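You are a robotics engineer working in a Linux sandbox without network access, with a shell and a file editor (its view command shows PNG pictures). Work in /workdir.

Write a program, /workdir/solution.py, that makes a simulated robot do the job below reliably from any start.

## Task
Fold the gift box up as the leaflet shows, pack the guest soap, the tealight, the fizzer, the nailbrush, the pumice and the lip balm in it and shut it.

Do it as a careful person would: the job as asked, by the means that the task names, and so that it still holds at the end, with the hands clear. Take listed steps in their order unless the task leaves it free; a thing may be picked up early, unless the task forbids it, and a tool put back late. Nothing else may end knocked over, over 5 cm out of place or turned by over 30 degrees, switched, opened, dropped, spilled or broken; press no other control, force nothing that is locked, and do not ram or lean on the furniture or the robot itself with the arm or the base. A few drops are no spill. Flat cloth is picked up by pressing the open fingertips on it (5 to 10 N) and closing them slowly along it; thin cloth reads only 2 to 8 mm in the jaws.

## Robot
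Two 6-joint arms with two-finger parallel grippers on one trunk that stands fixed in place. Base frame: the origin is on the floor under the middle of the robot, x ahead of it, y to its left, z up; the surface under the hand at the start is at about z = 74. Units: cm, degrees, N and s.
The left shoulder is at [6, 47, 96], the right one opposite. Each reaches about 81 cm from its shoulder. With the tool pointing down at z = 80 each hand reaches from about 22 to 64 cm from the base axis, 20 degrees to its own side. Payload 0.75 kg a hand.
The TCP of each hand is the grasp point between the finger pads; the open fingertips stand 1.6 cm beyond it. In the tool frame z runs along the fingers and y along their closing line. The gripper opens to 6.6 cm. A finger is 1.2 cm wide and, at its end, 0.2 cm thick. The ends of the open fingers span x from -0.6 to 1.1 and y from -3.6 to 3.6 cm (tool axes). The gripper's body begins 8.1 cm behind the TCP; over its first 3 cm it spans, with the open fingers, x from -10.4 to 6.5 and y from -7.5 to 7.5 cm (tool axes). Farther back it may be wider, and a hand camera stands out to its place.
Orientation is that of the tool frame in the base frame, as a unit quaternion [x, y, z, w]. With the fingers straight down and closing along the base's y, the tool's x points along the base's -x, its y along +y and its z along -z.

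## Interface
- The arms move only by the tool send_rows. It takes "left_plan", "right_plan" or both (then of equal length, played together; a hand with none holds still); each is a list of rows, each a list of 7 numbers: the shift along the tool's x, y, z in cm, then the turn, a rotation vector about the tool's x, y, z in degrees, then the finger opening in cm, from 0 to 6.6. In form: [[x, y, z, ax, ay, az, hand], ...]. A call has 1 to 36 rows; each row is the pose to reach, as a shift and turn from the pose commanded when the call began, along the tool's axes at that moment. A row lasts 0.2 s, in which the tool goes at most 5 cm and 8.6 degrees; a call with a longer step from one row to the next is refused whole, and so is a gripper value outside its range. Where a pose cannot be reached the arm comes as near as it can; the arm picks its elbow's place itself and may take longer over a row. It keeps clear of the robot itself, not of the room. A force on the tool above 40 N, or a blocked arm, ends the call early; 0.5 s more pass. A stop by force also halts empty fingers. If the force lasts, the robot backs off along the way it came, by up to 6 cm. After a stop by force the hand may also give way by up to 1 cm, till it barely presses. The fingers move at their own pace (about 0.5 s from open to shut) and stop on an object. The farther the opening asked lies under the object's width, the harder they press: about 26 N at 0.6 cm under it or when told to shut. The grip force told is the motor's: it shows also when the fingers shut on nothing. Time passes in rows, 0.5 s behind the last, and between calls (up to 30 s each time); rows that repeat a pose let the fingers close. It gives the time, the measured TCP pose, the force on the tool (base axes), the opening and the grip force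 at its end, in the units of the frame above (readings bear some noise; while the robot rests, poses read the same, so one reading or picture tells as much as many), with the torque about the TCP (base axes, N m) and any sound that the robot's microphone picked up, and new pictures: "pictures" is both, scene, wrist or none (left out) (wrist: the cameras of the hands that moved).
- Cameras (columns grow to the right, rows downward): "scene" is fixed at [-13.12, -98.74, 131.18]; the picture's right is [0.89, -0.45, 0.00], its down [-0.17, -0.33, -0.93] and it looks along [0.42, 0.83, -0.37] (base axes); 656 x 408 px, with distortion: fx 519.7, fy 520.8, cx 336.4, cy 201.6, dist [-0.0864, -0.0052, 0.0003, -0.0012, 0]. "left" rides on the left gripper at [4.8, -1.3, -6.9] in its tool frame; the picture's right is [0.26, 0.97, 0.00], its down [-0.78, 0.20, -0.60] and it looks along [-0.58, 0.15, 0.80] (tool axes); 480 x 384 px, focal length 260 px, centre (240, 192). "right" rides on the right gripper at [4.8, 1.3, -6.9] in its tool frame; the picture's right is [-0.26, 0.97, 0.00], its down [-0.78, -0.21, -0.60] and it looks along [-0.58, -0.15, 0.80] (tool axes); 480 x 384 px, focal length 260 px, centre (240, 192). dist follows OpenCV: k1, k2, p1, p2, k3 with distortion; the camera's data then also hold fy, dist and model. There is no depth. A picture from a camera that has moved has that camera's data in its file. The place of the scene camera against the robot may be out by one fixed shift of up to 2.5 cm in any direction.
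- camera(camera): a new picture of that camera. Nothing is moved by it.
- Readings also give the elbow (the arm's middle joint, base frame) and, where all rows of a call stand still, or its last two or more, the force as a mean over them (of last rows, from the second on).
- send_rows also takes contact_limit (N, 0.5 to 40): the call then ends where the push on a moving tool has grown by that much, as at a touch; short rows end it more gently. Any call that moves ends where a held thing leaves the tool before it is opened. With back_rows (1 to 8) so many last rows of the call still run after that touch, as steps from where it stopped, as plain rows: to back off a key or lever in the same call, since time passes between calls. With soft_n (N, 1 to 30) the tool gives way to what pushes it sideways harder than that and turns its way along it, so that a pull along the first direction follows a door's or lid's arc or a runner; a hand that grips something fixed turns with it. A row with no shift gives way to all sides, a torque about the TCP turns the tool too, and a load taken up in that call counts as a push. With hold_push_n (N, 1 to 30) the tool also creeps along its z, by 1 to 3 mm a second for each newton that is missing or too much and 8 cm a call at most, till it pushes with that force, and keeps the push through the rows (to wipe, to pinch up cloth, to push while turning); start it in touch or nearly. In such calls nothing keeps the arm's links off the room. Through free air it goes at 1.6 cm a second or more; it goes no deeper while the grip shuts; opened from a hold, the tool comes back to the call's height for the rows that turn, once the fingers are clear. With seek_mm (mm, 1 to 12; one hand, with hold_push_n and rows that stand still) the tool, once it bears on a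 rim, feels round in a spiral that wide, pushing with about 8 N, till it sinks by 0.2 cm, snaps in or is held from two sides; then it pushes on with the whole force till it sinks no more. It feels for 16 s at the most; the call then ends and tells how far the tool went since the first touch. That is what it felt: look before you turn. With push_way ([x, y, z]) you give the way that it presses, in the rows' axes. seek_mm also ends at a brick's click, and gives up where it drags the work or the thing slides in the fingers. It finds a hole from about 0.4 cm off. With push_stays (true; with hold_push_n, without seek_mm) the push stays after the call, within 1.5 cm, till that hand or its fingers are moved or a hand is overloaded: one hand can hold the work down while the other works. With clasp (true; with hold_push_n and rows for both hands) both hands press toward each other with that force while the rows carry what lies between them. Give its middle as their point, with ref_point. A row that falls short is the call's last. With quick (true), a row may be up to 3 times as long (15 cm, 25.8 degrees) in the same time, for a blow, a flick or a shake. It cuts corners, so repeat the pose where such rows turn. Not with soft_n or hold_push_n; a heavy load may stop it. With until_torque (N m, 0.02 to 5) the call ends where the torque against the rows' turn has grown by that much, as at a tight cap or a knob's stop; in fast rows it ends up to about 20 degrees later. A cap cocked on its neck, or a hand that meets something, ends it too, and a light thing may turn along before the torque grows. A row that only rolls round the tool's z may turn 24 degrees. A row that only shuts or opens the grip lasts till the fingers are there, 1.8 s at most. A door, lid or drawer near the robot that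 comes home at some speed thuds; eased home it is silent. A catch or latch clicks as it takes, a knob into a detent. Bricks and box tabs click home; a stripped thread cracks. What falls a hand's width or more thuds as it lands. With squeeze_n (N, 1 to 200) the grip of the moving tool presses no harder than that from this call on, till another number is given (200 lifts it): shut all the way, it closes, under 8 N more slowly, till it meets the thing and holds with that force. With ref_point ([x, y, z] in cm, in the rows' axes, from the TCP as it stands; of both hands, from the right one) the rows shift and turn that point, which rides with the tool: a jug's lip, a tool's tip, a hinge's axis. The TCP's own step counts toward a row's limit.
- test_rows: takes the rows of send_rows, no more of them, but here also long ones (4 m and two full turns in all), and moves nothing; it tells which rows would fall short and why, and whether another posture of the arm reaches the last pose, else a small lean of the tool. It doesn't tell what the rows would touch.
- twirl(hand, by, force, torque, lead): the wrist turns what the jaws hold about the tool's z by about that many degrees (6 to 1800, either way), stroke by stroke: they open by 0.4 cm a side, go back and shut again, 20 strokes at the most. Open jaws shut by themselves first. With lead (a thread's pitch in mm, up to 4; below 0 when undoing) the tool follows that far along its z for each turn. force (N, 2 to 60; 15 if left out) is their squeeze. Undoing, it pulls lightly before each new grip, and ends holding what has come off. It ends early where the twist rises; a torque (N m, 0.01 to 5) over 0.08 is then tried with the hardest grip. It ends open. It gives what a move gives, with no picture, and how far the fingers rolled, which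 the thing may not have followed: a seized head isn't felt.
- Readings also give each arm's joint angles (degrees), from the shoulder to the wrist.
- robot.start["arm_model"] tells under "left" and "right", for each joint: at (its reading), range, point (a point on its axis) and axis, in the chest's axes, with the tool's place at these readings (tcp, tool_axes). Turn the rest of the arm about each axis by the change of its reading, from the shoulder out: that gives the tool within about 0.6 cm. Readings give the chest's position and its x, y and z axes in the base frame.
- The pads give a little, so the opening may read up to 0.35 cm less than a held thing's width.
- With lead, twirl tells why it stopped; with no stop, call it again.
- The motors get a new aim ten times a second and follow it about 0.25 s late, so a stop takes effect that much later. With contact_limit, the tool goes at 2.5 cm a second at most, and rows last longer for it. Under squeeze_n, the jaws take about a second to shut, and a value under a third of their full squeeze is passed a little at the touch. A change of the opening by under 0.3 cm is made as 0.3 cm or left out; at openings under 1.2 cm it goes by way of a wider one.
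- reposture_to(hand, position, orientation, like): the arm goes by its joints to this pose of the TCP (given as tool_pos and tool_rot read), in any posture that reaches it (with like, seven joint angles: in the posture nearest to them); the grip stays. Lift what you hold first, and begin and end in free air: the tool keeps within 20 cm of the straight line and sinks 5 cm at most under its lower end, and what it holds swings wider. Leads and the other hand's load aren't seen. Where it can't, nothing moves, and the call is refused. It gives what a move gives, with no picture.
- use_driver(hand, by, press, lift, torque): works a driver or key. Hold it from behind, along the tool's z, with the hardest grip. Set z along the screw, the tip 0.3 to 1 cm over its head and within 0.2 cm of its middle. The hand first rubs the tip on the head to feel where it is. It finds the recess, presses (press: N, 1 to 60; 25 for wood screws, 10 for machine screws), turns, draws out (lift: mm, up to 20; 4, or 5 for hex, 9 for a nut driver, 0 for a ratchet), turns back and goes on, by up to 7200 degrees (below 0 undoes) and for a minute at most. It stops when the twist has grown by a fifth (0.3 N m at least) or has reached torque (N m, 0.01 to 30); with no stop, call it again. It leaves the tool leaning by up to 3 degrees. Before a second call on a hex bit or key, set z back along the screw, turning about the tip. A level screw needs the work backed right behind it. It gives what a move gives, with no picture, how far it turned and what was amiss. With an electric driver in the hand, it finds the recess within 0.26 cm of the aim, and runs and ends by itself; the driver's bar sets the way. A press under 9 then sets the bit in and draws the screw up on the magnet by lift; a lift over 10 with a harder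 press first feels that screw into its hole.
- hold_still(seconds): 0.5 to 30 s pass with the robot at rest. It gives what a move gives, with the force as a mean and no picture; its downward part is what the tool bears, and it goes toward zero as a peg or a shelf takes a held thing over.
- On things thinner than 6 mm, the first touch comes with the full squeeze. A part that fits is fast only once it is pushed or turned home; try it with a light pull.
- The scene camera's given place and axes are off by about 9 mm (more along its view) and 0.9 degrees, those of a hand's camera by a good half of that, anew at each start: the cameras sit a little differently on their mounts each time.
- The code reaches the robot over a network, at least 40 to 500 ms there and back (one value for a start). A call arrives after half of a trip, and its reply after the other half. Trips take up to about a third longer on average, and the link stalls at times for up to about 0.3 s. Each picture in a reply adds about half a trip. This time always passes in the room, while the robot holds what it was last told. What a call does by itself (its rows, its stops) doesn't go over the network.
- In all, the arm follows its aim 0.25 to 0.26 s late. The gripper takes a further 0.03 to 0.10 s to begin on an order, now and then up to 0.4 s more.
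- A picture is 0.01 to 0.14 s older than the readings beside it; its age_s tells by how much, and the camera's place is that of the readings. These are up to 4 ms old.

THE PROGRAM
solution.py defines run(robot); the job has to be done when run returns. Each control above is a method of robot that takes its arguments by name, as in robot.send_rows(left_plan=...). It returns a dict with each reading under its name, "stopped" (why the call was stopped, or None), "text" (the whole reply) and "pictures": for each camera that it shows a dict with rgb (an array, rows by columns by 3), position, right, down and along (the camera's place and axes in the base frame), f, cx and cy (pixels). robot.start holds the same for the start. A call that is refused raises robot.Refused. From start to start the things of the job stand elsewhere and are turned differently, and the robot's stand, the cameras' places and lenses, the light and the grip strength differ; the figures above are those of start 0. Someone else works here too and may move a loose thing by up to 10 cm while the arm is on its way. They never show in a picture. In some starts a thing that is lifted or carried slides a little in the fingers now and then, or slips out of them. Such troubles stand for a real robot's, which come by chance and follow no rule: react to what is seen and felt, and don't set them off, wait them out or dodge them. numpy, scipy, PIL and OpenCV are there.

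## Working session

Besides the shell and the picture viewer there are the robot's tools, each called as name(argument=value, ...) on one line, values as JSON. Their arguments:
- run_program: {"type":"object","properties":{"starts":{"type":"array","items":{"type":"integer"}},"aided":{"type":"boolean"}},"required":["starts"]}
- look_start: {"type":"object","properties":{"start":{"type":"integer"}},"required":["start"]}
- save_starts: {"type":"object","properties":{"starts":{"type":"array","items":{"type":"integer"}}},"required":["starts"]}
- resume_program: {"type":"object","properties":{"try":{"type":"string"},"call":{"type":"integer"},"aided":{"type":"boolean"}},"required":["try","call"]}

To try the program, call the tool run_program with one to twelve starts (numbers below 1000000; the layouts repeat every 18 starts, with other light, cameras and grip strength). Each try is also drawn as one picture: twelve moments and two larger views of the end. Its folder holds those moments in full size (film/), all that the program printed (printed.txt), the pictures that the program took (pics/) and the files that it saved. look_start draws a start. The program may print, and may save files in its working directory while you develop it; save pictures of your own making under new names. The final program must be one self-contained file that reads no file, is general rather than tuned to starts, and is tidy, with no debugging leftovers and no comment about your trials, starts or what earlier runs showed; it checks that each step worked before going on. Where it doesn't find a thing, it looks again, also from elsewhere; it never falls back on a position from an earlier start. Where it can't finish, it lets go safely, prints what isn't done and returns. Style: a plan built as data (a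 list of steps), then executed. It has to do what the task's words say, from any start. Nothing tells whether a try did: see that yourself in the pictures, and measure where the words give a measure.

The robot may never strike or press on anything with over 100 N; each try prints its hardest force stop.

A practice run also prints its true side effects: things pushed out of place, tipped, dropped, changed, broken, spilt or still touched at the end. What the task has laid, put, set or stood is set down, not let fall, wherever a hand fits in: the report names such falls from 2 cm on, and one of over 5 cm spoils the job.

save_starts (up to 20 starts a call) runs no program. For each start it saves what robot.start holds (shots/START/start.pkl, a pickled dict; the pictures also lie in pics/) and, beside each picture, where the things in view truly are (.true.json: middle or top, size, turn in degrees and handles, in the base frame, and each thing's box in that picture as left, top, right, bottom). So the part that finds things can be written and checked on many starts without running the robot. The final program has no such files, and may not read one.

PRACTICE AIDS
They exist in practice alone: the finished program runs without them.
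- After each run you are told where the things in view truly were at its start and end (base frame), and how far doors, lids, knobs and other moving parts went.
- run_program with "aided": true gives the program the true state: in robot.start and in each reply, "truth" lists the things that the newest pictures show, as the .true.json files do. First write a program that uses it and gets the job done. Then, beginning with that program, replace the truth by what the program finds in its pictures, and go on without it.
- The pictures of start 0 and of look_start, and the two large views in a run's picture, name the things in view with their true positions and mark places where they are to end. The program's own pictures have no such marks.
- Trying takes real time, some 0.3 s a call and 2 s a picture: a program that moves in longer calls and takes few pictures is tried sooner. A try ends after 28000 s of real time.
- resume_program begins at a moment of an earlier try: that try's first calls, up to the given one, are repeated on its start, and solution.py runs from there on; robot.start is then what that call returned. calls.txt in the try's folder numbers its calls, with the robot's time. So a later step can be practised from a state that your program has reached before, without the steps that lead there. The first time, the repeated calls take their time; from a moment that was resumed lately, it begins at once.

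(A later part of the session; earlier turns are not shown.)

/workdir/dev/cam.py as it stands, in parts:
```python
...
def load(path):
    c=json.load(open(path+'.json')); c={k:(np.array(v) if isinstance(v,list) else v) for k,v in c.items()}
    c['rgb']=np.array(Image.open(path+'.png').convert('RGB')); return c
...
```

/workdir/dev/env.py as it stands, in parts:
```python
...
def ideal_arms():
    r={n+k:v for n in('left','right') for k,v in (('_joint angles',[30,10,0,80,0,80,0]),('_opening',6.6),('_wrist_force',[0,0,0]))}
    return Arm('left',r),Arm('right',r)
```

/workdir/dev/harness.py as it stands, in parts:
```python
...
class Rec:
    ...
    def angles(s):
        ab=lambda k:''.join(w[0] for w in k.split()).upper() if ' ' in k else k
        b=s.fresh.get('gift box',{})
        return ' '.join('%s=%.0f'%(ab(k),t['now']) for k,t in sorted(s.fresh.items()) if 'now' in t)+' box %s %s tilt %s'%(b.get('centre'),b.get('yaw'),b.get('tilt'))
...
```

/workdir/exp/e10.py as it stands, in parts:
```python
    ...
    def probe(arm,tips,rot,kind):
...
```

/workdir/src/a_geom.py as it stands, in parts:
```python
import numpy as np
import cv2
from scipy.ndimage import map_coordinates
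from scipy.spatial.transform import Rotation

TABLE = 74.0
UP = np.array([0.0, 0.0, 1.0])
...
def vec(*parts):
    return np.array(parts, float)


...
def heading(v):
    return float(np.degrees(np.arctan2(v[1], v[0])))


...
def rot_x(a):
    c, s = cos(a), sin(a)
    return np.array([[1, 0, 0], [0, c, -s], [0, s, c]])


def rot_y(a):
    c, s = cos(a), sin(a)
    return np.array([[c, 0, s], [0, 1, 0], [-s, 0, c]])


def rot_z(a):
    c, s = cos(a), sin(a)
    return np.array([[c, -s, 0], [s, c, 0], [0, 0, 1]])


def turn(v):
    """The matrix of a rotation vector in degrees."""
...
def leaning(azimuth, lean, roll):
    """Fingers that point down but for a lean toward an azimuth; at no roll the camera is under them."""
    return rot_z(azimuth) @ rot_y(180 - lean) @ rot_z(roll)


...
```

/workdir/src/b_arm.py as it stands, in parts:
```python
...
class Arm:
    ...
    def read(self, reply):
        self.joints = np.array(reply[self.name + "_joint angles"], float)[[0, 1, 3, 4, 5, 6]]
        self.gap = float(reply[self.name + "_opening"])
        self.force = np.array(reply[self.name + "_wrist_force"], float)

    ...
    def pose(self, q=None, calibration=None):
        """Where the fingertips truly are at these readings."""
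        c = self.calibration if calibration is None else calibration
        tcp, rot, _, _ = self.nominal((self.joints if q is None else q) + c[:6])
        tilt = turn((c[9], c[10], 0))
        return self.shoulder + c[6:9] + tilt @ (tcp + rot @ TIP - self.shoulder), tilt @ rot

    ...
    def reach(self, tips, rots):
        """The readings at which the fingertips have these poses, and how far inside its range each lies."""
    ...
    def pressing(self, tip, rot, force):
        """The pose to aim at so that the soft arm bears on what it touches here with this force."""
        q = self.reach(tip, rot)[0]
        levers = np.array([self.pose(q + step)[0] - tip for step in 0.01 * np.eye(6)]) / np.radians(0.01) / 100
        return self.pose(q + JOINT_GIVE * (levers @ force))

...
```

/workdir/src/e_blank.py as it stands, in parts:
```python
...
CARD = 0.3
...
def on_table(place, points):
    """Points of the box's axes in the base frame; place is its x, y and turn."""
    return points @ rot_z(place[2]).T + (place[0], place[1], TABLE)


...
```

```bash
cd /workdir; cat dev/build.py dev/dry.py dev/harness.py dev/env.py dev/mont.py; cat exp/e8.py; cat exp/e6.py
```

```text
# usage: build.py experiment.py [run checkpoint]
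import sys,glob,base64,zlib,pickle
src=''.join(open(f).read() for f in sorted(glob.glob('/workdir/src/*.py')))
state=''
if len(sys.argv)>2:
    raw=open(f'/workdir/runs/{sys.argv[2]}/ck_{sys.argv[3]}.pkl','rb').read(); state=base64.b64encode(zlib.compress(raw)).decode()
    print('resume call',pickle.loads(raw)['n'])
out=src+'\nSTATE=%r\n'%state+open('/workdir/dev/harness.py').read()+open(sys.argv[1]).read()
compile(out,'solution.py','exec'); open('/workdir/solution.py','w').write(out)
# dry run of solution.py on an ideal robot (catches exceptions, prints joint margins)
import runpy,collections,os,numpy as np,io,contextlib,traceback
os.makedirs('/tmp/dry',exist_ok=True); os.chdir('/tmp/dry')
g=runpy.run_path('/workdir/solution.py'); G=g['run'].__globals__
class T(dict):
    def __missing__(s,k): return {'now':45.0}
class Fake:
    Refused=ValueError
    def __init__(s): s.rec=None; s.rows=0; s.start=s.reply(); s.worst=[]
    def reply(s,**k):
        r={'stopped':None,'text':'','time':s.rows*0.2,'pictures':{}}
        for i,n in enumerate(('left','right')):
            q=s.rec.hands.arms[i].aim if s.rec and s.rec.hands else np.array([30,10,80,0,80,0.])
            r[n+'_joint angles']=np.insert(q,2,0); r[n+'_opening']=s.rec.hands.arms[i].opening if s.rec and s.rec.hands else 6.6; r[n+'_wrist_force']=[0,0,0]
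        return r
    def send_rows(s,**k):
        s.rows+=len(k.get('left_plan') or k['right_plan'])+3
        return s.reply()
    def __getattr__(s,k): return s.reply
f=Fake(); b=G['begin']
def begin(robot):
    rec,hands,st=b(robot); f.rec=rec; rec.truth=T(); return rec,hands,st
G['begin']=begin
o=G['Arm'].order; seen={}
def order(self,q):
    seen.setdefault(self.name,[]).append(q); return o(self,q)
G['Arm'].order=order
try:
    with contextlib.redirect_stdout(io.StringIO()): g['run'](f)
    print('dry ok, %.0f s'%(f.rows*0.2))
except Exception: print(traceback.format_exc()[-500:])
for n,q in seen.items():
    q=np.array(q); print(n,'min',q.min(0).round(),'max',q.max(0).round(),'step',np.abs(np.diff(q,axis=0)).max(0).round() if len(q)>1 else '')

import pickle, base64, zlib, time
np.set_printoptions(suppress=True, linewidth=200, precision=2)
class Rec:
    """records every call"""
    def __init__(s, robot, n0=0):
        s.robot=robot; s.start=robot.start; s.Refused=robot.Refused; s.log=[]; s.n=n0; s.truth={}; s.fresh={}; s.hands=None
        s.eat(robot.start)
    def eat(s, r):
        if r.get('truth') and r.get('pictures'):
            s.fresh={t['name'].replace('gift box ',''):t for t in r['truth']}; s.truth.update(s.fresh)
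    def __getattr__(s, k):
        f=getattr(s.robot,k)
        def g(**kw):
            r=f(**kw); s.n+=1; s.eat(r)
            e=dict(n=s.n,call=k,kw=kw,reply={a:b for a,b in r.items() if a!='pictures'},pics=list(r.get('pictures',{})))
            if s.hands is not None: e['arms']={a.name:dict(aim=a.aim.copy(),cal=a.calibration.copy(),drag=a.drag.copy()) for a in s.hands.arms}
            s.log.append(e)
            if r.get('stopped') or 'out of reach' in r.get('text','') or 'sound' in r.get('text',''):
                print('  !!',s.n,r.get('stopped'),[l for l in r['text'].split('\n') if 'reach' in l or 'sound' in l])
            return r
        return g
    def save(s): pickle.dump(s.log,open('log.pkl','wb'))
    def angles(s):
        ab=lambda k:''.join(w[0] for w in k.split()).upper() if ' ' in k else k
        b=s.fresh.get('gift box',{})
        return ' '.join('%s=%.0f'%(ab(k),t['now']) for k,t in sorted(s.fresh.items()) if 'now' in t)+' box %s %s tilt %s'%(b.get('centre'),b.get('yaw'),b.get('tilt'))
def checkpoint(rec, hands, name, **more):
    st=dict(n=rec.n,arms=[dict(a.__dict__) for a in hands.arms],**more)
    pickle.dump(st,open('ck_%s.pkl'%name,'wb')); print('checkpoint',name,'call',rec.n,'t',hands.reply.get('time'))
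def begin(robot):
    st=pickle.loads(zlib.decompress(base64.b64decode(STATE))) if STATE else None
    rec=Rec(robot,st['n'] if st else 0); hands=Hands(rec); rec.hands=hands
    if st:
        for a,d in zip(hands.arms,st['arms']): a.__dict__.update(d)
    return rec,hands,st
def show(hands,arm,tag=''):
    p,R=arm.pose(); g,G=arm.goal
    print(tag,hands.robot.n,arm.name[0],'goal',g.round(2),'err',(p-g).round(2),turn_vector(R@G.T).round(1),'dq',(arm.joints-arm.aim).round(1),'F',arm.force,'gap',arm.gap)
def snap(rec,hands,tag,cam='scene'):
    rec.camera(camera=cam); print(tag,rec.n,rec.angles())
def hop(hands,arm,tip,rot,opening):
    q,m=arm.reach(tip,rot)
    if m<3: print('   margin',arm.name,m.round(1),q.round(0))
    return hands.swing(arm,q,opening)
import sys,glob,pickle
exec(''.join(open(f).read() for f in sorted(glob.glob('/workdir/src/*.py'))))
np.set_printoptions(suppress=True, linewidth=200, precision=2)
def ideal_arms():
    r={n+k:v for n in('left','right') for k,v in (('_joint angles',[30,10,0,80,0,80,0]),('_opening',6.6),('_wrist_force',[0,0,0]))}
    return Arm('left',r),Arm('right',r)
import sys,glob,os
from PIL import Image,ImageDraw
def mont(fs,out,cols=4,sc=1.0):
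    ims=[Image.open(f).convert('RGB') for f in fs]
    w=int(max(i.width for i in ims)*sc);h=int(max(i.height for i in ims)*sc)
    W=Image.new('RGB',(w*min(cols,len(ims)),h*((len(ims)+cols-1)//cols)))
    for k,(f,i) in enumerate(zip(fs,ims)):
        i=i.resize((int(i.width*sc),int(i.height*sc)),Image.LANCZOS); ImageDraw.Draw(i).text((2,2),os.path.basename(f),fill=(255,0,255))
        W.paste(i,(w*(k%cols),h*(k//cols)))
    W.save(out)
if __name__=='__main__':
    mont(sys.argv[3:],'v/a.png',int(sys.argv[1]),float(sys.argv[2]))
def run(robot):
    rec,hands,st=begin(robot)
    try:
        L,R=hands.arms; place=st['place']; yaw=place[2]
        B=lambda x,y,z:on_table(place,vec(x,y,z))
        ey=B(0,1,0)-B(0,0,0)
        rl=rot_z(yaw)@leaning(90,15,-90); rr=leaning(75,25,0)
        low=-np.sign(rl[2,1])
        def F(x,y,z): return B(x,y,z)-rl[:,1]*3.3*low
        z0=0.3
        def A(a,r,f=0,lift=0,x=11): return L.pressing(F(x,-7.07-r*cos(a),z0+r*sin(a)),rl,f*(ey*cos(a)-UP*sin(a))+lift*(UP*cos(a)+ey*sin(a)))
        def sh(t): show(hands,L,t); print(rec.angles())
        hands.play({R:hop(hands,R,B(11,3,7),rr,0),L:hop(hands,L,F(11,-14,7),rl,6.6)})
        hands.play({R:hands.line(R,[(B(11,3,1.5),rr),(B(11,3,0.65),rr),R.pressing(B(11,3,0.65),rr,-10*UP)],4),L:hands.line(L,[(F(11,-14,2),rl),A(0,6.8,0,-2)],4)},1)
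        hands.move(L,[A(0,5.9,0,-2),A(0,5.9,5,-2)],3,rest=1,pictures='scene'); sh('touch')
        checkpoint(rec,hands,'touch',place=place,z0=z0)
        for a in (10,20,30,40,50):
            hands.move(L,[A(a,5.9,5,1.5)],3,rest=1,pictures='scene'); sh(a)
        hands.move(L,[A(35,5.9,3),A(25,5.9),A(20,8)],3,rest=1,pictures='scene'); sh('free')
        checkpoint(rec,hands,'free',place=place,z0=z0)
    finally: rec.save()
def run(robot):
    rec,hands,st=begin(robot)
    try:
        L,R=hands.arms; place=st['place']+vec(0.3,-0.1,0); yaw=place[2]; z0=st['z0']
        B=lambda x,y,z:on_table(place,vec(x,y,z))
        ex=B(1,0,0)-B(0,0,0)
        rr=rot_z(yaw)@rot_y(8)@leaning(-90,15,0)
        def F(x,y,z): return B(x,y,z)-rr[:,1]*3.3*np.sign(rr[:,1]@ex)
        def A(a,r,f=0,lift=0): return R.pressing(F(9.15+r*cos(a)+0.15*sin(a),0,z0+r*sin(a)+0.1),rr,-f*(ex*cos(a)+UP*sin(a))+lift*(UP*cos(a)-ex*sin(a)))
        def sh(t): show(hands,R,t); print(rec.angles())
        hands.move(R,[A(20,4.74,8,3),A(28,4.74,8,3)],3,rest=1,pictures='scene'); sh('held')
        hands.move(R,[A(28,4.74,1,1),A(25,6.5)],3,rest=1,pictures='scene'); sh('free')
        a0=rec.truth['right side']['now']
        for a in (60,90,105,120,140):
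            hands.move(R,[A(max(a0-20,3),6.5),A(max(a0-20,3),3.7)]+[A(b,3.7,0,3) for b in np.linspace(a0,a,5)],5,rest=1,pictures='scene'); sh(('held',a))
            hands.move(R,[A(b,3.7) for b in np.linspace(a,max(a-60,5),4)],5,rest=1,pictures='scene'); print('  free',rec.angles())
            a0=rec.truth['right side']['now']
        rec.hold_still(seconds=20); snap(rec,hands,'later')
        checkpoint(rec,hands,'up',place=place,z0=z0)
    finally: rec.save()
```

```bash
cd /workdir; ls v | head -50; ls shots/2 shots/2/pics; python3 -c "
import json
t=json.load(open('shots/2/pics/000_scene.true.json'))
for x in (t if isinstance(t,list) else t.get('things',t)): print(x)
" | cut -c1-420
```

```text
a.png
b.png
calib.pkl
calib2.pkl
scenes0.png
scenes1.png
shots/2:
pics
start.pkl

shots/2/pics:
000_left.json
000_left.png
000_left.true.json
000_right.json
000_right.png
000_right.true.json
000_scene.json
000_scene.png
000_scene.true.json
{'name': 'gift box', 'centre': [44.0, -4.9, 74.1], 'size': [18.3, 14.8, 0.3], 'yaw': 172.0, 'tilt': 0, 'foot_top_z': [74.0, 74.3], 'box': [253, 210, 370, 256]}
{'name': 'guest soap', 'centre': [44.0, 30.3, 74.9], 'size': [5.2, 3.5, 1.8], 'yaw': -146.0, 'tilt': 0, 'foot_top_z': [74.0, 75.8], 'box': [241, 166, 265, 179]}
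{'name': 'gift box inside', 'top': [44.0, -5.1, 74.3], 'size': [15.6, 11.1], 'yaw': 172.0}
{'name': 'tealight', 'centre': [43.7, 20.1, 74.8], 'size': [3.8, 3.8, 1.6], 'yaw': 145.0, 'tilt': 0, 'foot_top_z': [74.0, 75.6], 'box': [256, 180, 274, 192]}
{'name': 'fizzer', 'centre': [55.6, 30.8, 74.9], 'size': [4.0, 4.0, 1.8], 'yaw': -121.0, 'tilt': 0, 'foot_top_z': [74.0, 75.8], 'box': [289, 160, 306, 171]}
{'name': 'nailbrush', 'centre': [61.4, -27.0, 74.9], 'size': [5.4, 2.8, 1.9], 'yaw': 167.0, 'tilt': 0, 'foot_top_z': [74.0, 75.9], 'box': [443, 251, 481, 271]}
{'name': 'pumice', 'centre': [54.0, -47.4, 74.9], 'size': [5.0, 3.2, 1.8], 'yaw': -47.0, 'tilt': 0, 'foot_top_z': [74.0, 75.8], 'box': [495, 328, 539, 360]}
{'name': 'lip balm', 'centre': [44.0, -40.2, 74.9], 'size': [4.0, 4.0, 1.8], 'yaw': 29.0, 'tilt': 0, 'foot_top_z': [74.0, 75.8], 'box': [401, 319, 434, 348]}
{'name': 'gift box right front ear', 'centre': [34.0, 6.6, 74.1], 'handles': [[34.8, 8.8, 74.1]], 'moves': 'turns', 'axis': [0.99, -0.14, 0.0], 'pivot': [33.5, 3.7, 74.1], 'now': -0.0, 'shut_open': [90.0, 0.0], 'box': [228, 210, 252, 224]}
{'name': 'gift box inner wall', 'centre': [46.1, 10.0, 74.1], 'handles': [[46.3, 11.5, 74.1]], 'moves': 'turns', 'axis': [0.99, -0.14, 0.0], 'pivot': [45.8, 7.7, 74.1], 'now': 0.0, 'shut_open': [90.0, 0.0], 'box': [249, 194, 336, 210]}
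{'name': 'gift box wall top', 'centre': [45.8, 7.4, 74.1], 'moves': 'turns', 'axis': [0.99, -0.14, 0.0], 'pivot': [45.7, 7.1, 74.1], 'now': -0.0, 'shut_open': [90.0, 0.0], 'box': [250, 202, 336, 212]}
{'name': 'gift box front wall', 'centre': [45.4, 4.8, 74.1], 'moves': 'turns', 'axis': [0.99, -0.14, 0.0], 'pivot': [45.1, 2.4, 74.1], 'now': -0.0, 'shut_open': [90.0, 0.0], 'box': [249, 202, 344, 222]}
{'name': 'gift box right back ear', 'centre': [31.3, -12.9, 74.1], 'handles': [[31.4, -15.0, 74.1]], 'moves': 'turns', 'axis': [-0.99, 0.14, 0.0], 'pivot': [31.6, -10.3, 74.1], 'now': 0.0, 'shut_open': [90.0, 0.0], 'box': [240, 255, 271, 275]}
{'name': 'gift box right side', 'centre': [32.6, -3.3, 74.1], 'moves': 'turns', 'axis': [0.14, 0.99, 0.0], 'pivot': [35.0, -3.7, 74.1], 'now': 0.0, 'shut_open': [90.0, 0.0], 'box': [229, 222, 267, 260]}
{'name': 'gift box right lid wing', 'centre': [30.9, -22.6, 74.1], 'handles': [[29.5, -23.5, 74.1]], 'moves': 'turns', 'axis': [0.14, 0.99, 0.0], 'pivot': [32.8, -22.6, 74.1], 'now': 0.0, 'shut_open': [90.0, 0.0], 'box': [256, 270, 294, 316]}
{'name': 'gift box back wall', 'centre': [42.7, -14.6, 74.1], 'moves': 'turns', 'axis': [-0.99, 0.14, 0.0], 'pivot': [43.0, -12.3, 74.1], 'now': -0.0, 'shut_open': [90.0, 0.0], 'box': [267, 242, 381, 270]}
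```

View /workdir/start0/pics/000_scene.png

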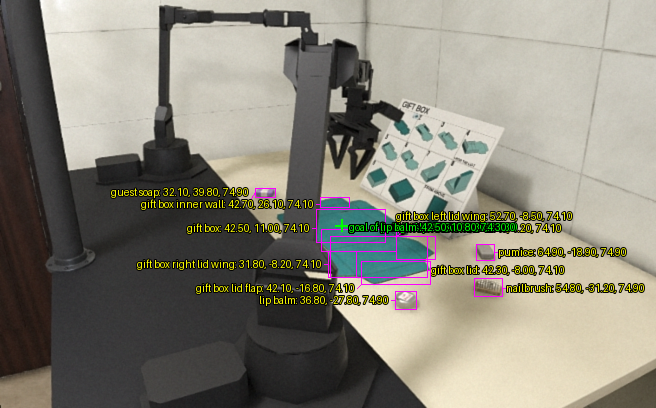

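```bash
cd /workdir; cat dev/layouts.py; cat dev/t11.py; cat exp/e10.py | head -50; python3 dev/layouts.py | tail -20
```

```text
exec(open('/workdir/dev/env.py').read())
import json
from PIL import Image
S=3.0; ims=[]; ALL={}
for k in range(18):
    st=pickle.load(open(f'shots/{k}/start.pkl','rb'))
    T={}
    for c in ('scene','left','right'):
        j=json.load(open(f'shots/{k}/pics/000_{c}.true.json')); j=j['things'] if 'things' in j else j
        for t in j: T[t['name']]=t
    ALL[k]=T
    v=View(st['pictures']['scene'])
    X,Y=np.meshgrid(np.arange(85,10,-1/S),np.arange(60,-60,-1/S),indexing='ij')
    uv=v.project(np.dstack([X,Y,0*X+74])).astype(np.float32)-0.5
    im=cv2.remap(v.rgb,uv[...,0],uv[...,1],cv2.INTER_LINEAR).copy()
    P=lambda p:(int((60-p[1])*S),int((85-p[0])*S))
    for x in range(20,81,10): cv2.line(im,P((x,60)),P((x,-60)),(255,255,255),1)
    cv2.line(im,P((10,0)),P((85,0)),(255,255,255),1)
    b=T['gift box']; half=np.concatenate(OUTLINE); poly=np.concatenate([half,half[::-1]*(-1,1)])
    pts=on_table((b['centre'][0],b['centre'][1],b['yaw']),np.c_[poly,0*poly[:,0]])
    cv2.polylines(im,[np.array([P(p) for p in pts])],True,(255,0,0),1)
    for n,t in T.items():
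        if not n.startswith('gift') and 'centre' in t: cv2.circle(im,P(t['centre']),int(2.5*S),(255,0,255),2)
    cv2.putText(im,str(k),(5,20),0,0.7,(255,255,0),2); ims.append(im)
pickle.dump(ALL,open('dev/layouts.pkl','wb'))
ims+= [0*ims[0]]*2
Image.fromarray(np.vstack([np.hstack(ims[r*4:r*4+4]) for r in range(5)])).save('v/a.png')
exec(open('/workdir/dev/env.py').read())
import re,collections
P=pickle.load(open('runs/021_start2/probe.pkl','rb')); L,R=ideal_arms()
print(collections.Counter((p['kind'],re.sub(r'[\d.]+','',p['text'].split('(')[1].split(';')[0]) if '(' in p['text'] else 'ok') for p in P))
def boxpts(x0,x1,y0,y1,d0,d1):
    return np.array([(x,y,-d) for x in (x0,x1) for y in (y0,y1) for d in (d0,d1)])
parts=dict(tip=boxpts(-.5,.5,-3.6,3.6,0,0.1),fing=boxpts(-2.9,2,-5.5,5.5,7,7.1),rail=boxpts(-2.4,1.6,-7.5,7.5,9.7,12.7),cam=boxpts(-10.8,-6,-2.3,2.3,9.7,13),small=boxpts(3.5,6.1,0,2.6,8,10),motor=boxpts(-3,3,-3,3,12,21.6))
for p in P:
    m=re.search(r'\(row (\d+): (.*?); short by ([\d.]+)',p['text'])
    if p['kind']=='body' and m and 'body' in m[2] and int(m[1])>4:
        q=p['q'][int(m[1])-4]; tip,rot=R.pose(q); tip=tip+vec(float(m[3]),0,0); _,_,el,w=R.nominal(q)
        s=''
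        for n,v in parts.items():
            W=tip+v@rot.T; k=np.argmin(W[:,0]+0.5*np.maximum(W[:,2]-83,0)); s+=' %s(%.0f,%.0f)'%(n,W[k,0],W[k,2])
        p['s']='y%.0f'%tip[1]+s+' w(%.0f,%.0f,%.0f)'%tuple(w)
for p in [p for p in P if 's' in p][:40]: print(p['s'])
def run(robot):
    rec,hands,st=begin(robot)
    import re
    L,R=hands.arms; rng=np.random.default_rng(1); out=[]
    def rel(arm,qs):
        tcp,rot=arm.command; rows=[]
        for q in qs:
            p,r=arm.nominal(q)[:2]; rows.append([*map(float,rot.T@(p-tcp)),*map(float,turn_vector(rot.T@r)),float(arm.opening)])
        return rows
    def probe(arm,tips,rot,kind):
        q,m=arm.reach(tips,np.array([rot]*len(tips)))
        n=int(np.argmax(np.r_[m,-1]<2))
        if n<12: return False
        lead=[arm.aim+(q[0]-arm.aim)*t for t in (0.25,0.5,0.75)]
        r=robot.test_rows(**{arm.name+'_plan':rel(arm,lead+list(q[:n]))})
        out.append(dict(kind=kind,arm=arm.name,q=q[:n],other=hands.other(arm).joints.copy(),ogap=hands.other(arm).gap,text=r['text']))
        if len(out)%60==1: print(r['text'][:600])
        return True
    hands.play({L:hop(hands,L,vec(35,45,95),leaning(0,10,0),6.6),R:hop(hands,R,vec(38,-15,92),leaning(50,20,0),6.6)},2)
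    n=0
    while n<120:
        y,z=rng.uniform(-30,10),rng.uniform(74,84); rot=leaning(rng.uniform(-40,130),rng.uniform(0,45),rng.uniform(-180,180))
        n+=probe(R,np.array([(x,y,z) for x in np.linspace(36,12,33)]),rot,'body')
    for roll in (0,90):
        hands.play({L:hop(hands,L,vec(42,0,80),leaning(-70,30,roll),0),R:hop(hands,R,vec(40,-30,92),leaning(50,20,0),6.6)},2)
        n=0
        while n<70:
            x,z=rng.uniform(30,52),rng.uniform(76,86); rot=leaning(rng.uniform(10,120),rng.uniform(10,50),rng.uniform(-180,180))
            n+=probe(R,np.array([(x,y,z) for y in np.linspace(-20,6,33)]),rot,'hand')
    pickle.dump(out,open('probe.pkl','wb'))
```

View /workdir/v/a.png

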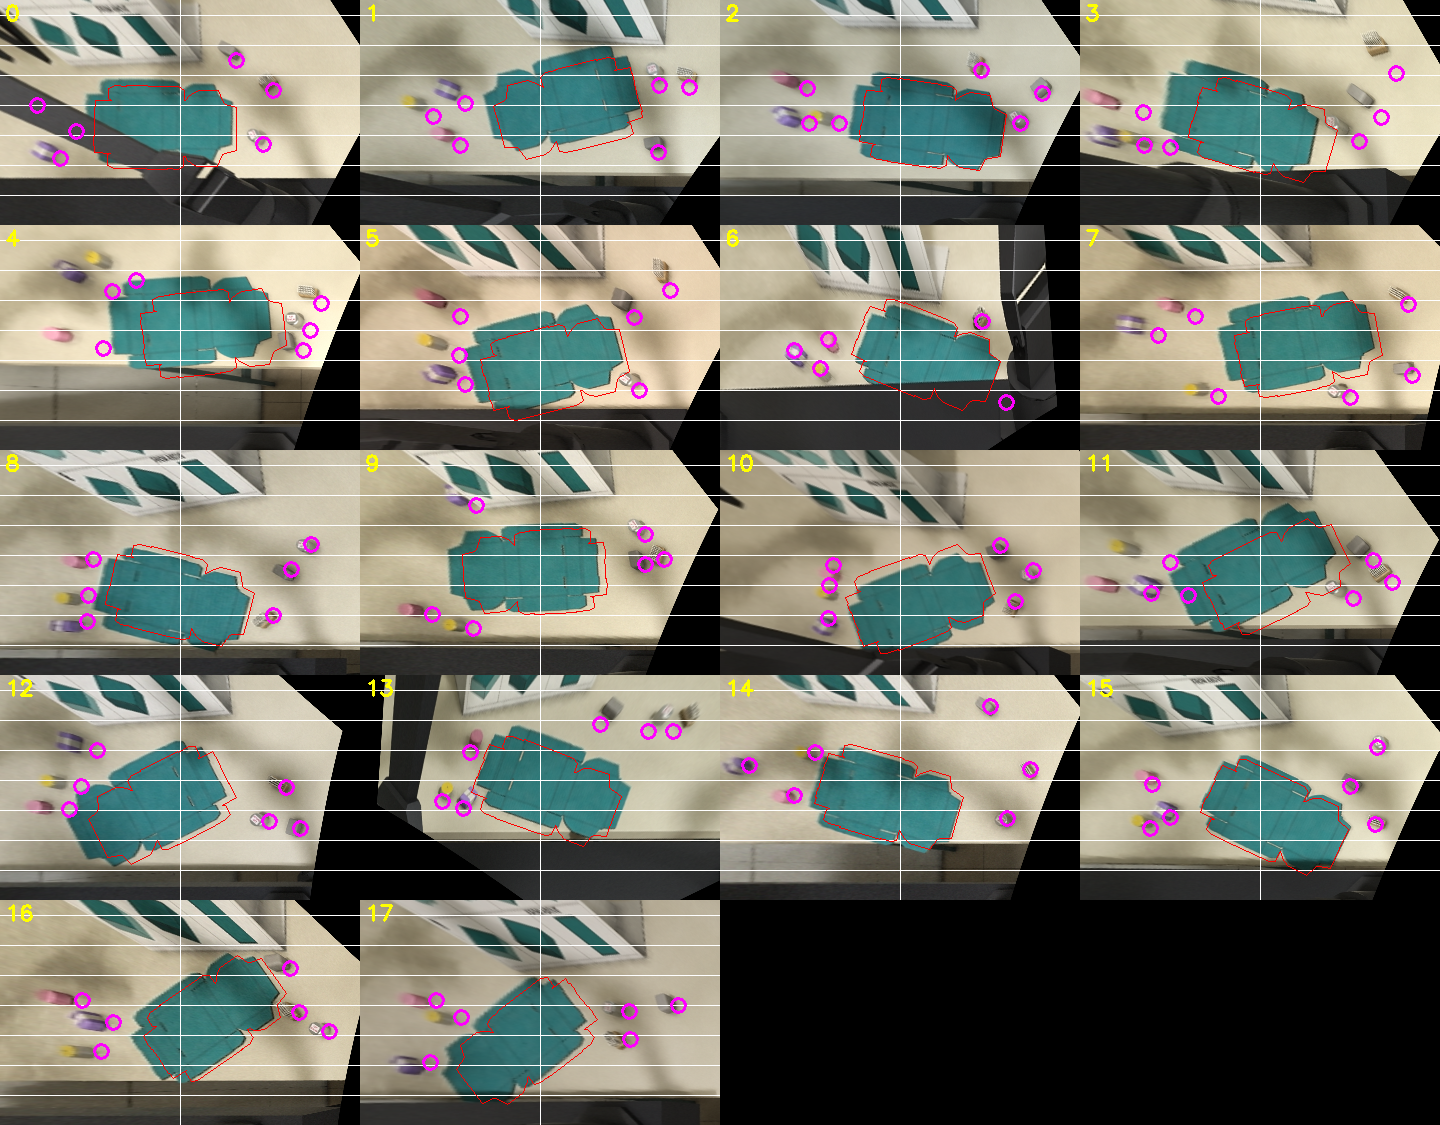

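```bash
cd /workdir; cat > src/g_box.py <<'EOF'


# ---------------------------------------------------------------- the box, the hands' shape and what is in the way

# Each panel's parent, the middle of its crease and the way out from it on the flat blank, its length and half width.
PANELS = {"front wall": (None, (0, -7.4), (0, -1), 4.71, 9.15),
          "wall top": ("front wall", (0, -12.11), (0, -1), 0.66, 8.8),
          "inner wall": ("wall top", (0, -12.77), (0, -1), 4.63, 8.7),
          "back wall": (None, (0, 7.42), (0, 1), 4.69, 9.15),
          "lid": ("back wall", (0, 12.11), (0, 1), 13.79, 8.72),
          "flap": ("lid", (0, 25.9), (0, 1), 3.9, 7.9)}
for SIDE, SIGN in (("right", 1), ("left", -1)):
    PANELS[SIDE + " side"] = (None, (9.15 * SIGN, 0), (SIGN, 0), 4.74, 7.07)
    PANELS[SIDE + " front ear"] = (SIDE + " side", (11.52 * SIGN, -7.07), (0, -1), 5.92, 2.18)
    PANELS[SIDE + " back ear"] = (SIDE + " side", (11.52 * SIGN, 7.07), (0, 1), 5.28, 2.18)
    PANELS[SIDE + " wing"] = ("lid", (8.72 * SIGN, 19.5), (SIGN, 0), 3.9, 5.3)


class Box:
    """Where the box lies and how far each crease is bent."""

    def __init__(self, place, angles=None):
        self.place = np.array(place, float)
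        self.angles = dict.fromkeys(PANELS, 0.0) | (angles or {})

    def bent(self, angles):
        return Box(self.place, self.angles | angles)

    def point(self, x, y, z=0.0):
        return on_table(self.place, vec(x, y, z))

    def way(self, x, y, z=0.0):
        return rot_z(self.place[2]) @ vec(x, y, z)

    def carry(self, panel):
        """The shift and turn that take a panel's points on the flat blank to where they are now."""
        if panel is None:
            return self.point(0, 0), rot_z(self.place[2])
        parent, (x, y), (u, v), _, _ = PANELS[panel]
        shift, rot = self.carry(parent)
        crease, bend = vec(x, y, CARD / 2), turn(self.angles[panel] * vec(v, -u, 0))
        return shift + rot @ (crease - bend @ crease), rot @ bend

    def frame(self, panel):
        """The middle of a panel's crease, and its axes: out from the crease, along it, and off its inner face."""
        _, (x, y), (u, v), _, _ = PANELS[panel]
        shift, rot = self.carry(panel)
        return shift + rot @ vec(x, y, CARD / 2), rot @ np.array([[u, abs(v), 0], [v, abs(u), 0], [0, 0, 1]])

    def on(self, panel, out, along=0.0, off=0.0):
        crease, axes = self.frame(panel)
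        return crease + axes @ (out, along, off)

    def blocks(self, without=()):
        """The panels as blocks: middle, axes and half size."""
        blocks = [(self.point(0, 0, CARD / 2), rot_z(self.place[2]), vec(9.15, 7.4, CARD / 2))]
        for panel, (_, _, _, length, half) in PANELS.items():
            if panel not in without:
                crease, axes = self.frame(panel)
                blocks.append((crease + axes[:, 0] * length / 2, axes, vec(length / 2, half, CARD / 2)))
        return blocks


def finger_points(opening):
    """Points on the edges of the fingers, from the middle of the fingertips, and the room that each wants."""
    points = [(x, side * (opening / 2 + y), -d, 0.09 * d - 0.12)
              for d in (0, 0.6, 1.2, 1.9, 2.7, 3.6, 4.6, 5.7, 7) for side in (1, -1)
              for x in (-0.47 - 0.35 * d, 0.47 + 0.21 * d) for y in (0, min(0.26 + 0.41 * d, 2.2))]
    return np.array(points)


def hand_balls(opening):
    """Balls that fill the hand: middle and radius."""
    fingers = [(-0.07 * d, side * (opening / 2 + 0.6 * r), -d, r) for d, r in ((1, 0.8), (3, 1.4), (5.5, 2), (8, 2.2))
               for side in (1, -1)]
    rail = [(-0.4, y, -11.2, 2.3) for y in (-5.6, -2.8, 0, 2.8, 5.6)]
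    return np.array(fingers + rail + [(-8.4, 0, -11, 3), (-4.5, 0, -12.5, 2.5), (4.4, 0, -9.3, 2.6),
                                      (0, 0, -14.5, 3.7), (0, 0, -18, 3.5), (0, 0, -21.6, 3.5)])


def placed(shape, tips, rots):
    """A shape's points at one or many poses of the fingertips."""
    return np.asarray(tips)[..., None, :] + shape[:, :3] @ np.swapaxes(rots, -1, -2)


def distance(points, blocks):
    """How far each point is from the nearest block."""
    nearest = np.full(points.shape[:-1], np.inf)
    for middle, axes, half in blocks:
        beyond = np.abs((points - middle) @ axes) - half
        nearest = np.minimum(nearest, np.linalg.norm(np.maximum(beyond, 0), axis=-1) + np.minimum(beyond.max(-1), 0))
    return nearest
EOF
cat > dev/t12.py <<'EOF'
exec(open('/workdir/dev/env.py').read())
import re
P=pickle.load(open('runs/021_start2/probe.pkl','rb')); L,R=ideal_arms()
def gap(q,p):
    a=hand_balls(6.6); b=hand_balls(p['ogap'])
    A=placed(a,*R.pose(q)); B=placed(b,*L.pose(p['other']))
    D=np.linalg.norm(A[:,None]-B[None],axis=2)-a[:,3,None]-b[None,:,3]
    i,j=np.unravel_index(D.argmin(),D.shape); return D.min(),int(i),int(j)
bad=[];ok=[]
for p in P:
    if p['kind']!='hand': continue
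    m=re.search(r'\(row (\d+): (.*?); short by ([\d.]+)',p['text'])
    if m and 'other' in m[2] and int(m[1])>4:
        bad.append(gap(p['q'][int(m[1])-4],p)+(float(m[3]),))
    elif not m: ok.append(min(gap(q,p) for q in p['q']))
print('first bad row:',' '.join('%.1f(%d,%d|%.1f)'%b for b in sorted(bad)))
print('ok:',' '.join('%.1f(%d,%d)'%b for b in sorted(ok)))
EOF
python3 dev/t12.py
```

```text
first bad row: -5.1(13,14|0.5) -4.2(14,13|0.3) -4.1(14,13|0.8) -4.0(13,10|0.6) -4.0(13,14|0.5) -3.9(13,12|0.9) -3.9(13,13|0.8) -3.7(13,14|0.7) -3.6(14,13|0.9) -3.6(6,13|0.7) -3.5(15,14|0.3) -3.5(6,13|0.8) -3.5(6,6|0.6) -3.5(6,9|0.5) -3.4(7,5|0.4) -3.4(15,13|0.8) -3.4(15,11|0.8) -3.3(13,10|0.4) -3.2(6,14|0.3) -3.2(6,13|0.7) -3.2(10,13|0.9) -3.2(4,14|0.7) -3.2(6,13|0.8) -3.2(7,13|0.3) -3.1(7,11|0.3) -3.1(15,6|0.3) -3.1(12,13|0.9) -3.0(4,14|0.7) -3.0(9,13|0.8) -3.0(7,4|0.7) -3.0(5,10|0.9) -3.0(12,14|0.5) -3.0(12,14|1.0) -3.0(13,14|1.0) -3.0(11,13|0.4) -2.9(15,11|0.6) -2.9(7,13|0.5) -2.9(2,10|1.1) -2.9(7,13|0.5) -2.8(4,12|0.8) -2.8(8,8|0.4) -2.8(13,12|0.6) -2.8(5,11|0.4) -2.8(5,14|0.6) -2.8(15,6|1.1) -2.8(15,7|1.0) -2.7(13,14|0.5) -2.7(14,13|0.9) -2.7(3,5|0.4) -2.6(14,8|1.0) -2.5(15,4|0.5) -2.4(6,13|0.4) -2.3(17,13|0.7) -2.3(14,13|0.4) -2.3(4,11|0.3) -2.3(5,11|1.1) -2.3(15,15|0.7) -2.2(15,13|0.8) -2.2(13,14|0.8) -2.1(9,13|0.5) -2.0(6,13|0.5) -1.9(5,16|0.7) -1.9(15,7|0.3) -1.9(8,9|0.4) -1.8(5,2|0.4) -1.7(13,14|0.6) -1.6(6,12|0.6) -1.6(15,6|0.8) -1.4(14,13|0.3) -1.3(15,13|0.8) -1.2(16,13|0.5) -1.0(13,16|0.8) -0.9(13,16|0.5) -0.4(16,13|0.4) 0.9(7,4|0.3)
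ok: -5.4(15,16) -5.0(12,13) -4.4(4,13) -3.8(15,8) -3.8(4,13) -3.6(5,6) -3.6(7,14) -3.5(15,14) -3.4(15,12) -3.4(7,8) -3.3(5,6) -3.2(12,12) -3.1(15,13) -3.1(12,13) -3.1(6,4) -3.1(8,13) -3.1(15,13) -3.0(15,13) -3.0(15,12) -2.9(6,12) -2.7(6,5) -2.6(13,13) -2.6(0,15) -2.4(15,13) -2.4(11,12) -2.3(13,13) -2.3(15,12) -2.3(16,13) -1.9(5,1) -1.9(14,12) -1.8(8,12) -1.7(15,4) -1.6(15,13) -1.3(13,14) -1.1(8,13) -0.9(15,4) -0.4(13,12) -0.3(5,8) 0.1(17,13) 0.2(13,8) 0.3(4,15) 0.6(6,13) 0.7(12,13) 0.8(15,12) 1.2(15,13) 2.2(4,12) 2.6(6,13) 2.7(8,12) 3.8(0,0) 5.1(15,4) 5.8(3,0) 7.5(1,0) 8.6(0,13)
```

```bash
cd /workdir; sed -i 's/^import numpy as np$/from typing import NamedTuple\n\nimport numpy as np/' src/a_geom.py; cat > src/h_stroke.py <<'EOF'


# ---------------------------------------------------------------- strokes: fingertip paths with forces

NONE = np.zeros(3)
ROBOT_BODY = [(vec(0, 0, 76), np.eye(3), vec(18.5, 70, 9)), (vec(0, 0, 100), np.eye(3), vec(12, 35, 40))]


class Touch(NamedTuple):
    """A fingertip's place on a path, the box as it is then, the force, and the way into what is touched."""
    point: np.ndarray
    box: Box
    force: np.ndarray = NONE
    into: np.ndarray = -UP
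    opening: float = 0.0
    pitch: np.ndarray = np.eye(3)


class Stroke(NamedTuple):
    """A path, the turns of the hand that may do it, the way its working finger faces and the panels it works on."""
    touches: list
    turns: np.ndarray
    facing: np.ndarray = UP
    panels: tuple = ()

    def pose(self, touch, turns):
        """The fingertips' pose at a touch, for one turn of the hand or many."""
        side = -np.sign(turns[..., 1] @ self.facing)[..., None]
        rots = touch.pitch @ turns
        across = rots[..., 1] @ touch.into
        thick = np.maximum(across * side[..., 0], 0) if touch.opening > 0 else np.abs(across)
        bulge = 0.47 * np.abs(rots[..., 0] @ touch.into) + 0.26 * thick
        return touch.point - side * rots[..., 1] * touch.opening / 2 - touch.into * bulge[..., None], rots


def ramps(facing, tilts, yaws=(0,), spins=range(-50, 51, 5)):
    """Turns of the hand in which the inner face of a finger looks a level way, tilted up like a ramp."""
    down = [np.array([[0, s, 0], [s, 0, 0], [0, 0, -1]]) for s in (1, -1)]
    return np.array([rot_z(heading(facing) + yaw) @ rot_y(-tilt) @ rot_x(spin) @ hand
                     for tilt in tilts for yaw in yaws for spin in spins for hand in down])


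def pointers(leans, toward=(1, 0), spread=180):
    """Turns of the hand in which the fingers lean toward a level way, give or take a spread."""
    return np.array([leaning(heading(toward) + azimuth, lean, roll) for lean in leans
                     for azimuth in np.arange(-spread, spread + 1, 15) for roll in range(-180, 180, 20)])


def hands_apart(first, second):
    """The least gap between two sets of placed balls."""
    gaps = np.linalg.norm(first[:, None, :3] - second[None, :, :3], axis=2) - first[:, None, 3] - second[None, :, 3]
    return gaps.min()


def swept(stroke, turn_of_hand, arm=None):
    """The balls of a hand along a stroke; with an arm, where it is told to be as it presses."""
    balls = []
    for touch in stroke.touches:
        pose, shape = stroke.pose(touch, turn_of_hand), hand_balls(touch.opening)
        pose = arm.pressing(*pose, touch.force) if arm and touch.force.any() else pose
        balls.append(np.column_stack([placed(shape, *pose), shape[:, 3]]))
    return np.concatenate(balls)


def room(tips, rots, opening, blocks, for_fingers=None):
    """The room that the hand has at each pose: that of its fingers beyond what they want, and that of its body."""
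    fingers, body = finger_points(opening), hand_balls(opening)[8:]
    points, balls = placed(fingers, tips, rots), placed(body, tips, rots)
    fine = np.minimum(distance(points, blocks if for_fingers is None else for_fingers), points[..., 2] - TABLE)
    rough = np.minimum(distance(balls, blocks + ROBOT_BODY), balls[..., 2] - TABLE)
    return (fine - fingers[:, 3]).min(-1), (rough - body[:, 3]).min(-1)


def rank(arm, stroke, things):
    """The turns of the hand in which an arm can do a stroke, best first, with how good each is (0 to 1)."""
    turns, worth = stroke.turns, np.ones(len(stroke.turns))
    for touch in stroke.touches:
        worth = np.minimum(worth, (arm.reach(*stroke.pose(touch, turns))[1] - 3) / 25)
    for touch in stroke.touches:
        turns, worth = turns[worth > 0], worth[worth > 0]
        fine, rough = room(*stroke.pose(touch, turns), touch.opening, touch.box.blocks() + things,
                           touch.box.blocks(stroke.panels) + things)
        worth = np.minimum(worth, np.where(fine < 0, -1, rough / 2))
    turns, worth = turns[worth > 0], worth[worth > 0]
    order = np.argsort(-worth, kind="stable")
    return turns[order], worth[order]


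def cast(arms, work, hold, things):
    """Share a stroke and a hold out between the arms. Gives its worth, the working arm and both hands' turns."""
    best = 0, None, None, None
    for arm, other in (arms, arms[::-1]):
        turns, worth = rank(arm, work, things)
        if not len(turns) or worth[0] <= best[0]:
            continue
        held, held_worth = rank(other, hold, things)
        shape = hand_balls(hold.touches[-1].opening)
        balls = placed(shape, *hold.pose(hold.touches[-1], held))
        for k in np.unique(np.geomspace(1, len(turns), 16).astype(int) - 1):
            if not len(held) or worth[k] <= best[0]:
                break
            path = swept(work, turns[k])
            told = swept(work, turns[k], arm) - (0, 0, 0, 1.5)
            path = np.concatenate([path, told])
            gaps = (cdist(balls.reshape(-1, 3), path[:, :3]) - path[:, 3]).min(1).reshape(len(held), -1) - shape[:, 3]
            both = np.minimum(np.minimum(held_worth, worth[k]), gaps.min(1) / 3)
            if both.max() > best[0]:
                best = both.max(), arm, turns[k], held[both.argmax()]
    return best
EOF
sed -i 's/^from scipy.spatial.transform import Rotation/from scipy.spatial.distance import cdist\nfrom scipy.spatial.transform import Rotation/' src/a_geom.py
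cat > src/i_folds.py <<'EOF'


# ---------------------------------------------------------------- the strokes that fold the box

STIFFNESS = 0.16


def torque(panel, angle):
    """What a fresh crease resists with at an angle, in N cm."""
    return STIFFNESS * PANELS[panel][4] * min(angle, 6 + 0.44 * angle)


def holding(box, x, y, force, states=()):
    """Shut fingers that press the card to the table."""
    point = box.point(x, y, CARD)
    touches = [Touch(point + 7 * UP, box)] + [Touch(point, state) for state in states]
    return Stroke(touches + [Touch(point, box, -force * UP)], pointers((20, 30, 38)))


def prying(box, panel, along, angle, push, opening=4.0):
    """A finger slides over the table to a flat panel's edge, pushes on it and lifts it by friction."""
    length = PANELS[panel][3]
    out = box.frame(panel)[1][:, 0]
    edge = box.on(panel, length, along, -CARD / 2)
    touches = [Touch(edge + out + 6 * UP, box, opening=opening), Touch(edge + out, box, opening=opening),
               Touch(edge + out, box, -3 * UP, opening=opening), Touch(edge, box, -3 * UP, opening=opening),
               Touch(edge, box, -3 * UP - push * out, opening=opening)]
    for a in np.linspace(0, angle, 5):
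        state = box.bent({panel: a})
        axes = state.frame(panel)[1]
        touches.append(Touch(state.on(panel, length, along, -CARD / 2), state,
                             axes[:, 2] * torque(panel, a) / length - push * axes[:, 0], opening=opening))
    return Stroke(touches, ramps(-out, (8, 14, 20), (0, -12, 12)), -out, (panel,))


def bending(box, panel, along, angle, opening=4.0):
    """A finger gets under a panel's raised edge and carries it up and over."""
    length, begin = PANELS[panel][3], box.angles[panel]
    out = box.bent({panel: 0}).frame(panel)[1][:, 0]
    under = box.on(panel, length, along) * (1, 1, 0) + (TABLE + 0.2) * UP
    touches = [Touch(under + 1.2 * out + 6 * UP, box, opening=opening), Touch(under + 1.2 * out, box, opening=opening),
               Touch(under, box, -3 * out, opening=opening)]
    for a in np.linspace(begin + 10, angle, 10):
        state = box.bent({panel: a})
        axes = state.frame(panel)[1]
        if a < 90:
            force = torque(panel, a) / length * axes[:, 2] - 4 * axes[:, 0]
            touches.append(Touch(state.on(panel, length, along, -CARD / 2) - 1.1 * UP, state, force, opening=opening))
        else:
            touches.append(Touch(state.on(panel, length - 1.0, along, -CARD / 2), state,
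                                 torque(panel, a) / (length - 1.0) * axes[:, 2], axes[:, 2], opening if a < 110 else 1.5))
    return Stroke(touches, ramps(-out, (8, 14, 20, 28), (0, -12, 12)), -out, (panel,))
EOF
cat > dev/t13.py <<'EOF'
exec(open('/workdir/dev/env.py').read())
import time
ALL=pickle.load(open('dev/layouts.pkl','rb')); arms=ideal_arms()
for k,T in ALL.items():
    b=T['gift box']; box=Box((b['centre'][0],b['centre'][1],b['yaw']))
    things=[(np.array(t['centre']),rot_z(t['yaw']),np.array(t['size'])/2) for n,t in T.items() if not n.startswith('gift') and 'centre' in t]
    t0=time.time(); s=''
    for p in ('right side','left side'):
        for w in (prying(box,p,0,45,15),bending(box.bent({p:20}),p,0,155)):
            r=cast(arms,w,holding(box,0,0,20,[w.touches[-1].box]),things)
            s+=' | %.2f %s (%s)'%(r[0],r[1].name[0] if r[1] else '-',' '.join('%.2f'%np.r_[rank(a,w,things)[1],0][0] for a in arms))
    print(k,box.place,s,'%.1fs'%(time.time()-t0))
EOF
python3 dev/t13.py
```

```text
0 [ 42.5  11.  179. ]  | 0.46 r (1.00 0.46) | 0.33 r (0.97 0.33) | 0.15 l (0.22 0.00) | 0.13 l (0.22 0.00) 2.8s
1 [ 49.9 -15.3  14. ]  | 0.00 - (0.00 0.00) | 0.00 - (0.00 0.00) | 0.00 - (0.00 1.00) | 0.00 - (0.00 1.00) 2.0s
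2 [ 44.   -4.9 172. ]  | 0.67 l (0.73 0.91) | 0.57 l (0.57 0.86) | 0.15 r (0.00 0.15) | 0.00 - (0.00 0.15) 3.5s
3 [ 42.8   4.8 164. ]  | 0.56 r (1.00 0.56) | 0.43 l (0.91 0.56) | 0.03 r (0.00 0.03) | 0.00 r (0.00 0.00) 3.8s
4 [  48.7   -5.1 -174. ]  | 0.53 l (0.53 0.94) | 0.43 l (0.45 0.77) | 0.00 - (0.00 0.00) | 0.00 - (0.00 0.00) 2.9s
5 [  35.9    0.7 -166. ]  | 0.08 r (0.00 0.08) | 0.00 - (0.00 0.00) | 0.53 l (0.53 0.00) | 0.16 l (0.50 0.00) 2.4s
6 [ 43.5  -3.2 159. ]  | 0.66 l (0.87 0.78) | 0.63 l (0.65 0.79) | 0.41 r (0.00 0.41) | 0.12 r (0.00 0.37) 4.3s
7 [  42.9  -10.2 -169. ]  | 0.37 l (0.37 1.00) | 0.35 l (0.35 1.00) | 0.00 - (0.00 0.00) | 0.00 - (0.00 0.00) 2.5s
8 [ 37.6   5.9 166. ]  | 0.53 l (0.53 0.00) | 0.49 l (0.53 0.00) | 0.20 r (0.04 0.21) | 0.13 r (0.06 0.17) 2.3s
9 [44.5 -4.4  3. ]  | 0.00 - (0.00 0.00) | 0.00 - (0.00 0.00) | 0.63 l (0.66 0.95) | 0.55 l (0.57 0.85) 3.0s
10 [  33.7   -1.3 -160. ]  | 0.00 - (0.00 0.00) | 0.00 - (0.00 0.00) | 0.60 l (0.60 0.00) | 0.27 l (0.57 0.00) 2.4s
11 [  40.6   -0.1 -154. ]  | 0.63 r (0.44 1.00) | 0.63 r (0.48 0.81) | 0.46 l (0.46 0.00) | 0.26 l (0.42 0.00) 4.5s
12 [43.9  0.7 27. ]  | 0.37 l (0.39 0.00) | 0.16 l (0.35 0.00) | 0.60 r (0.66 0.95) | 0.52 r (0.65 0.75) 5.1s
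13 [ 47.9   3.4 160. ]  | 0.50 r (0.96 0.50) | 0.38 r (0.78 0.49) | 0.00 - (0.00 0.00) | 0.00 - (0.00 0.00) 3.4s
14 [ 45.6   9.4 164. ]  | 0.34 r (1.00 0.34) | 0.31 r (0.97 0.31) | 0.00 - (0.00 0.00) | 0.00 - (0.00 0.00) 2.9s
15 [ 39.7   0.5 155. ]  | 0.65 l (1.00 0.24) | 0.65 l (0.83 0.25) | 0.47 r (0.00 0.47) | 0.30 r (0.00 0.44) 3.3s
16 [  42.5   -7.  -145. ]  | 0.35 r (0.26 1.00) | 0.35 r (0.22 0.98) | 0.26 l (0.29 0.00) | 0.25 l (0.25 0.00) 3.9s
17 [41.2  0.  38. ]  | 0.59 l (0.59 0.00) | 0.57 l (0.57 0.00) | 0.61 r (0.54 1.00) | 0.61 r (0.54 0.83) 5.0s
```

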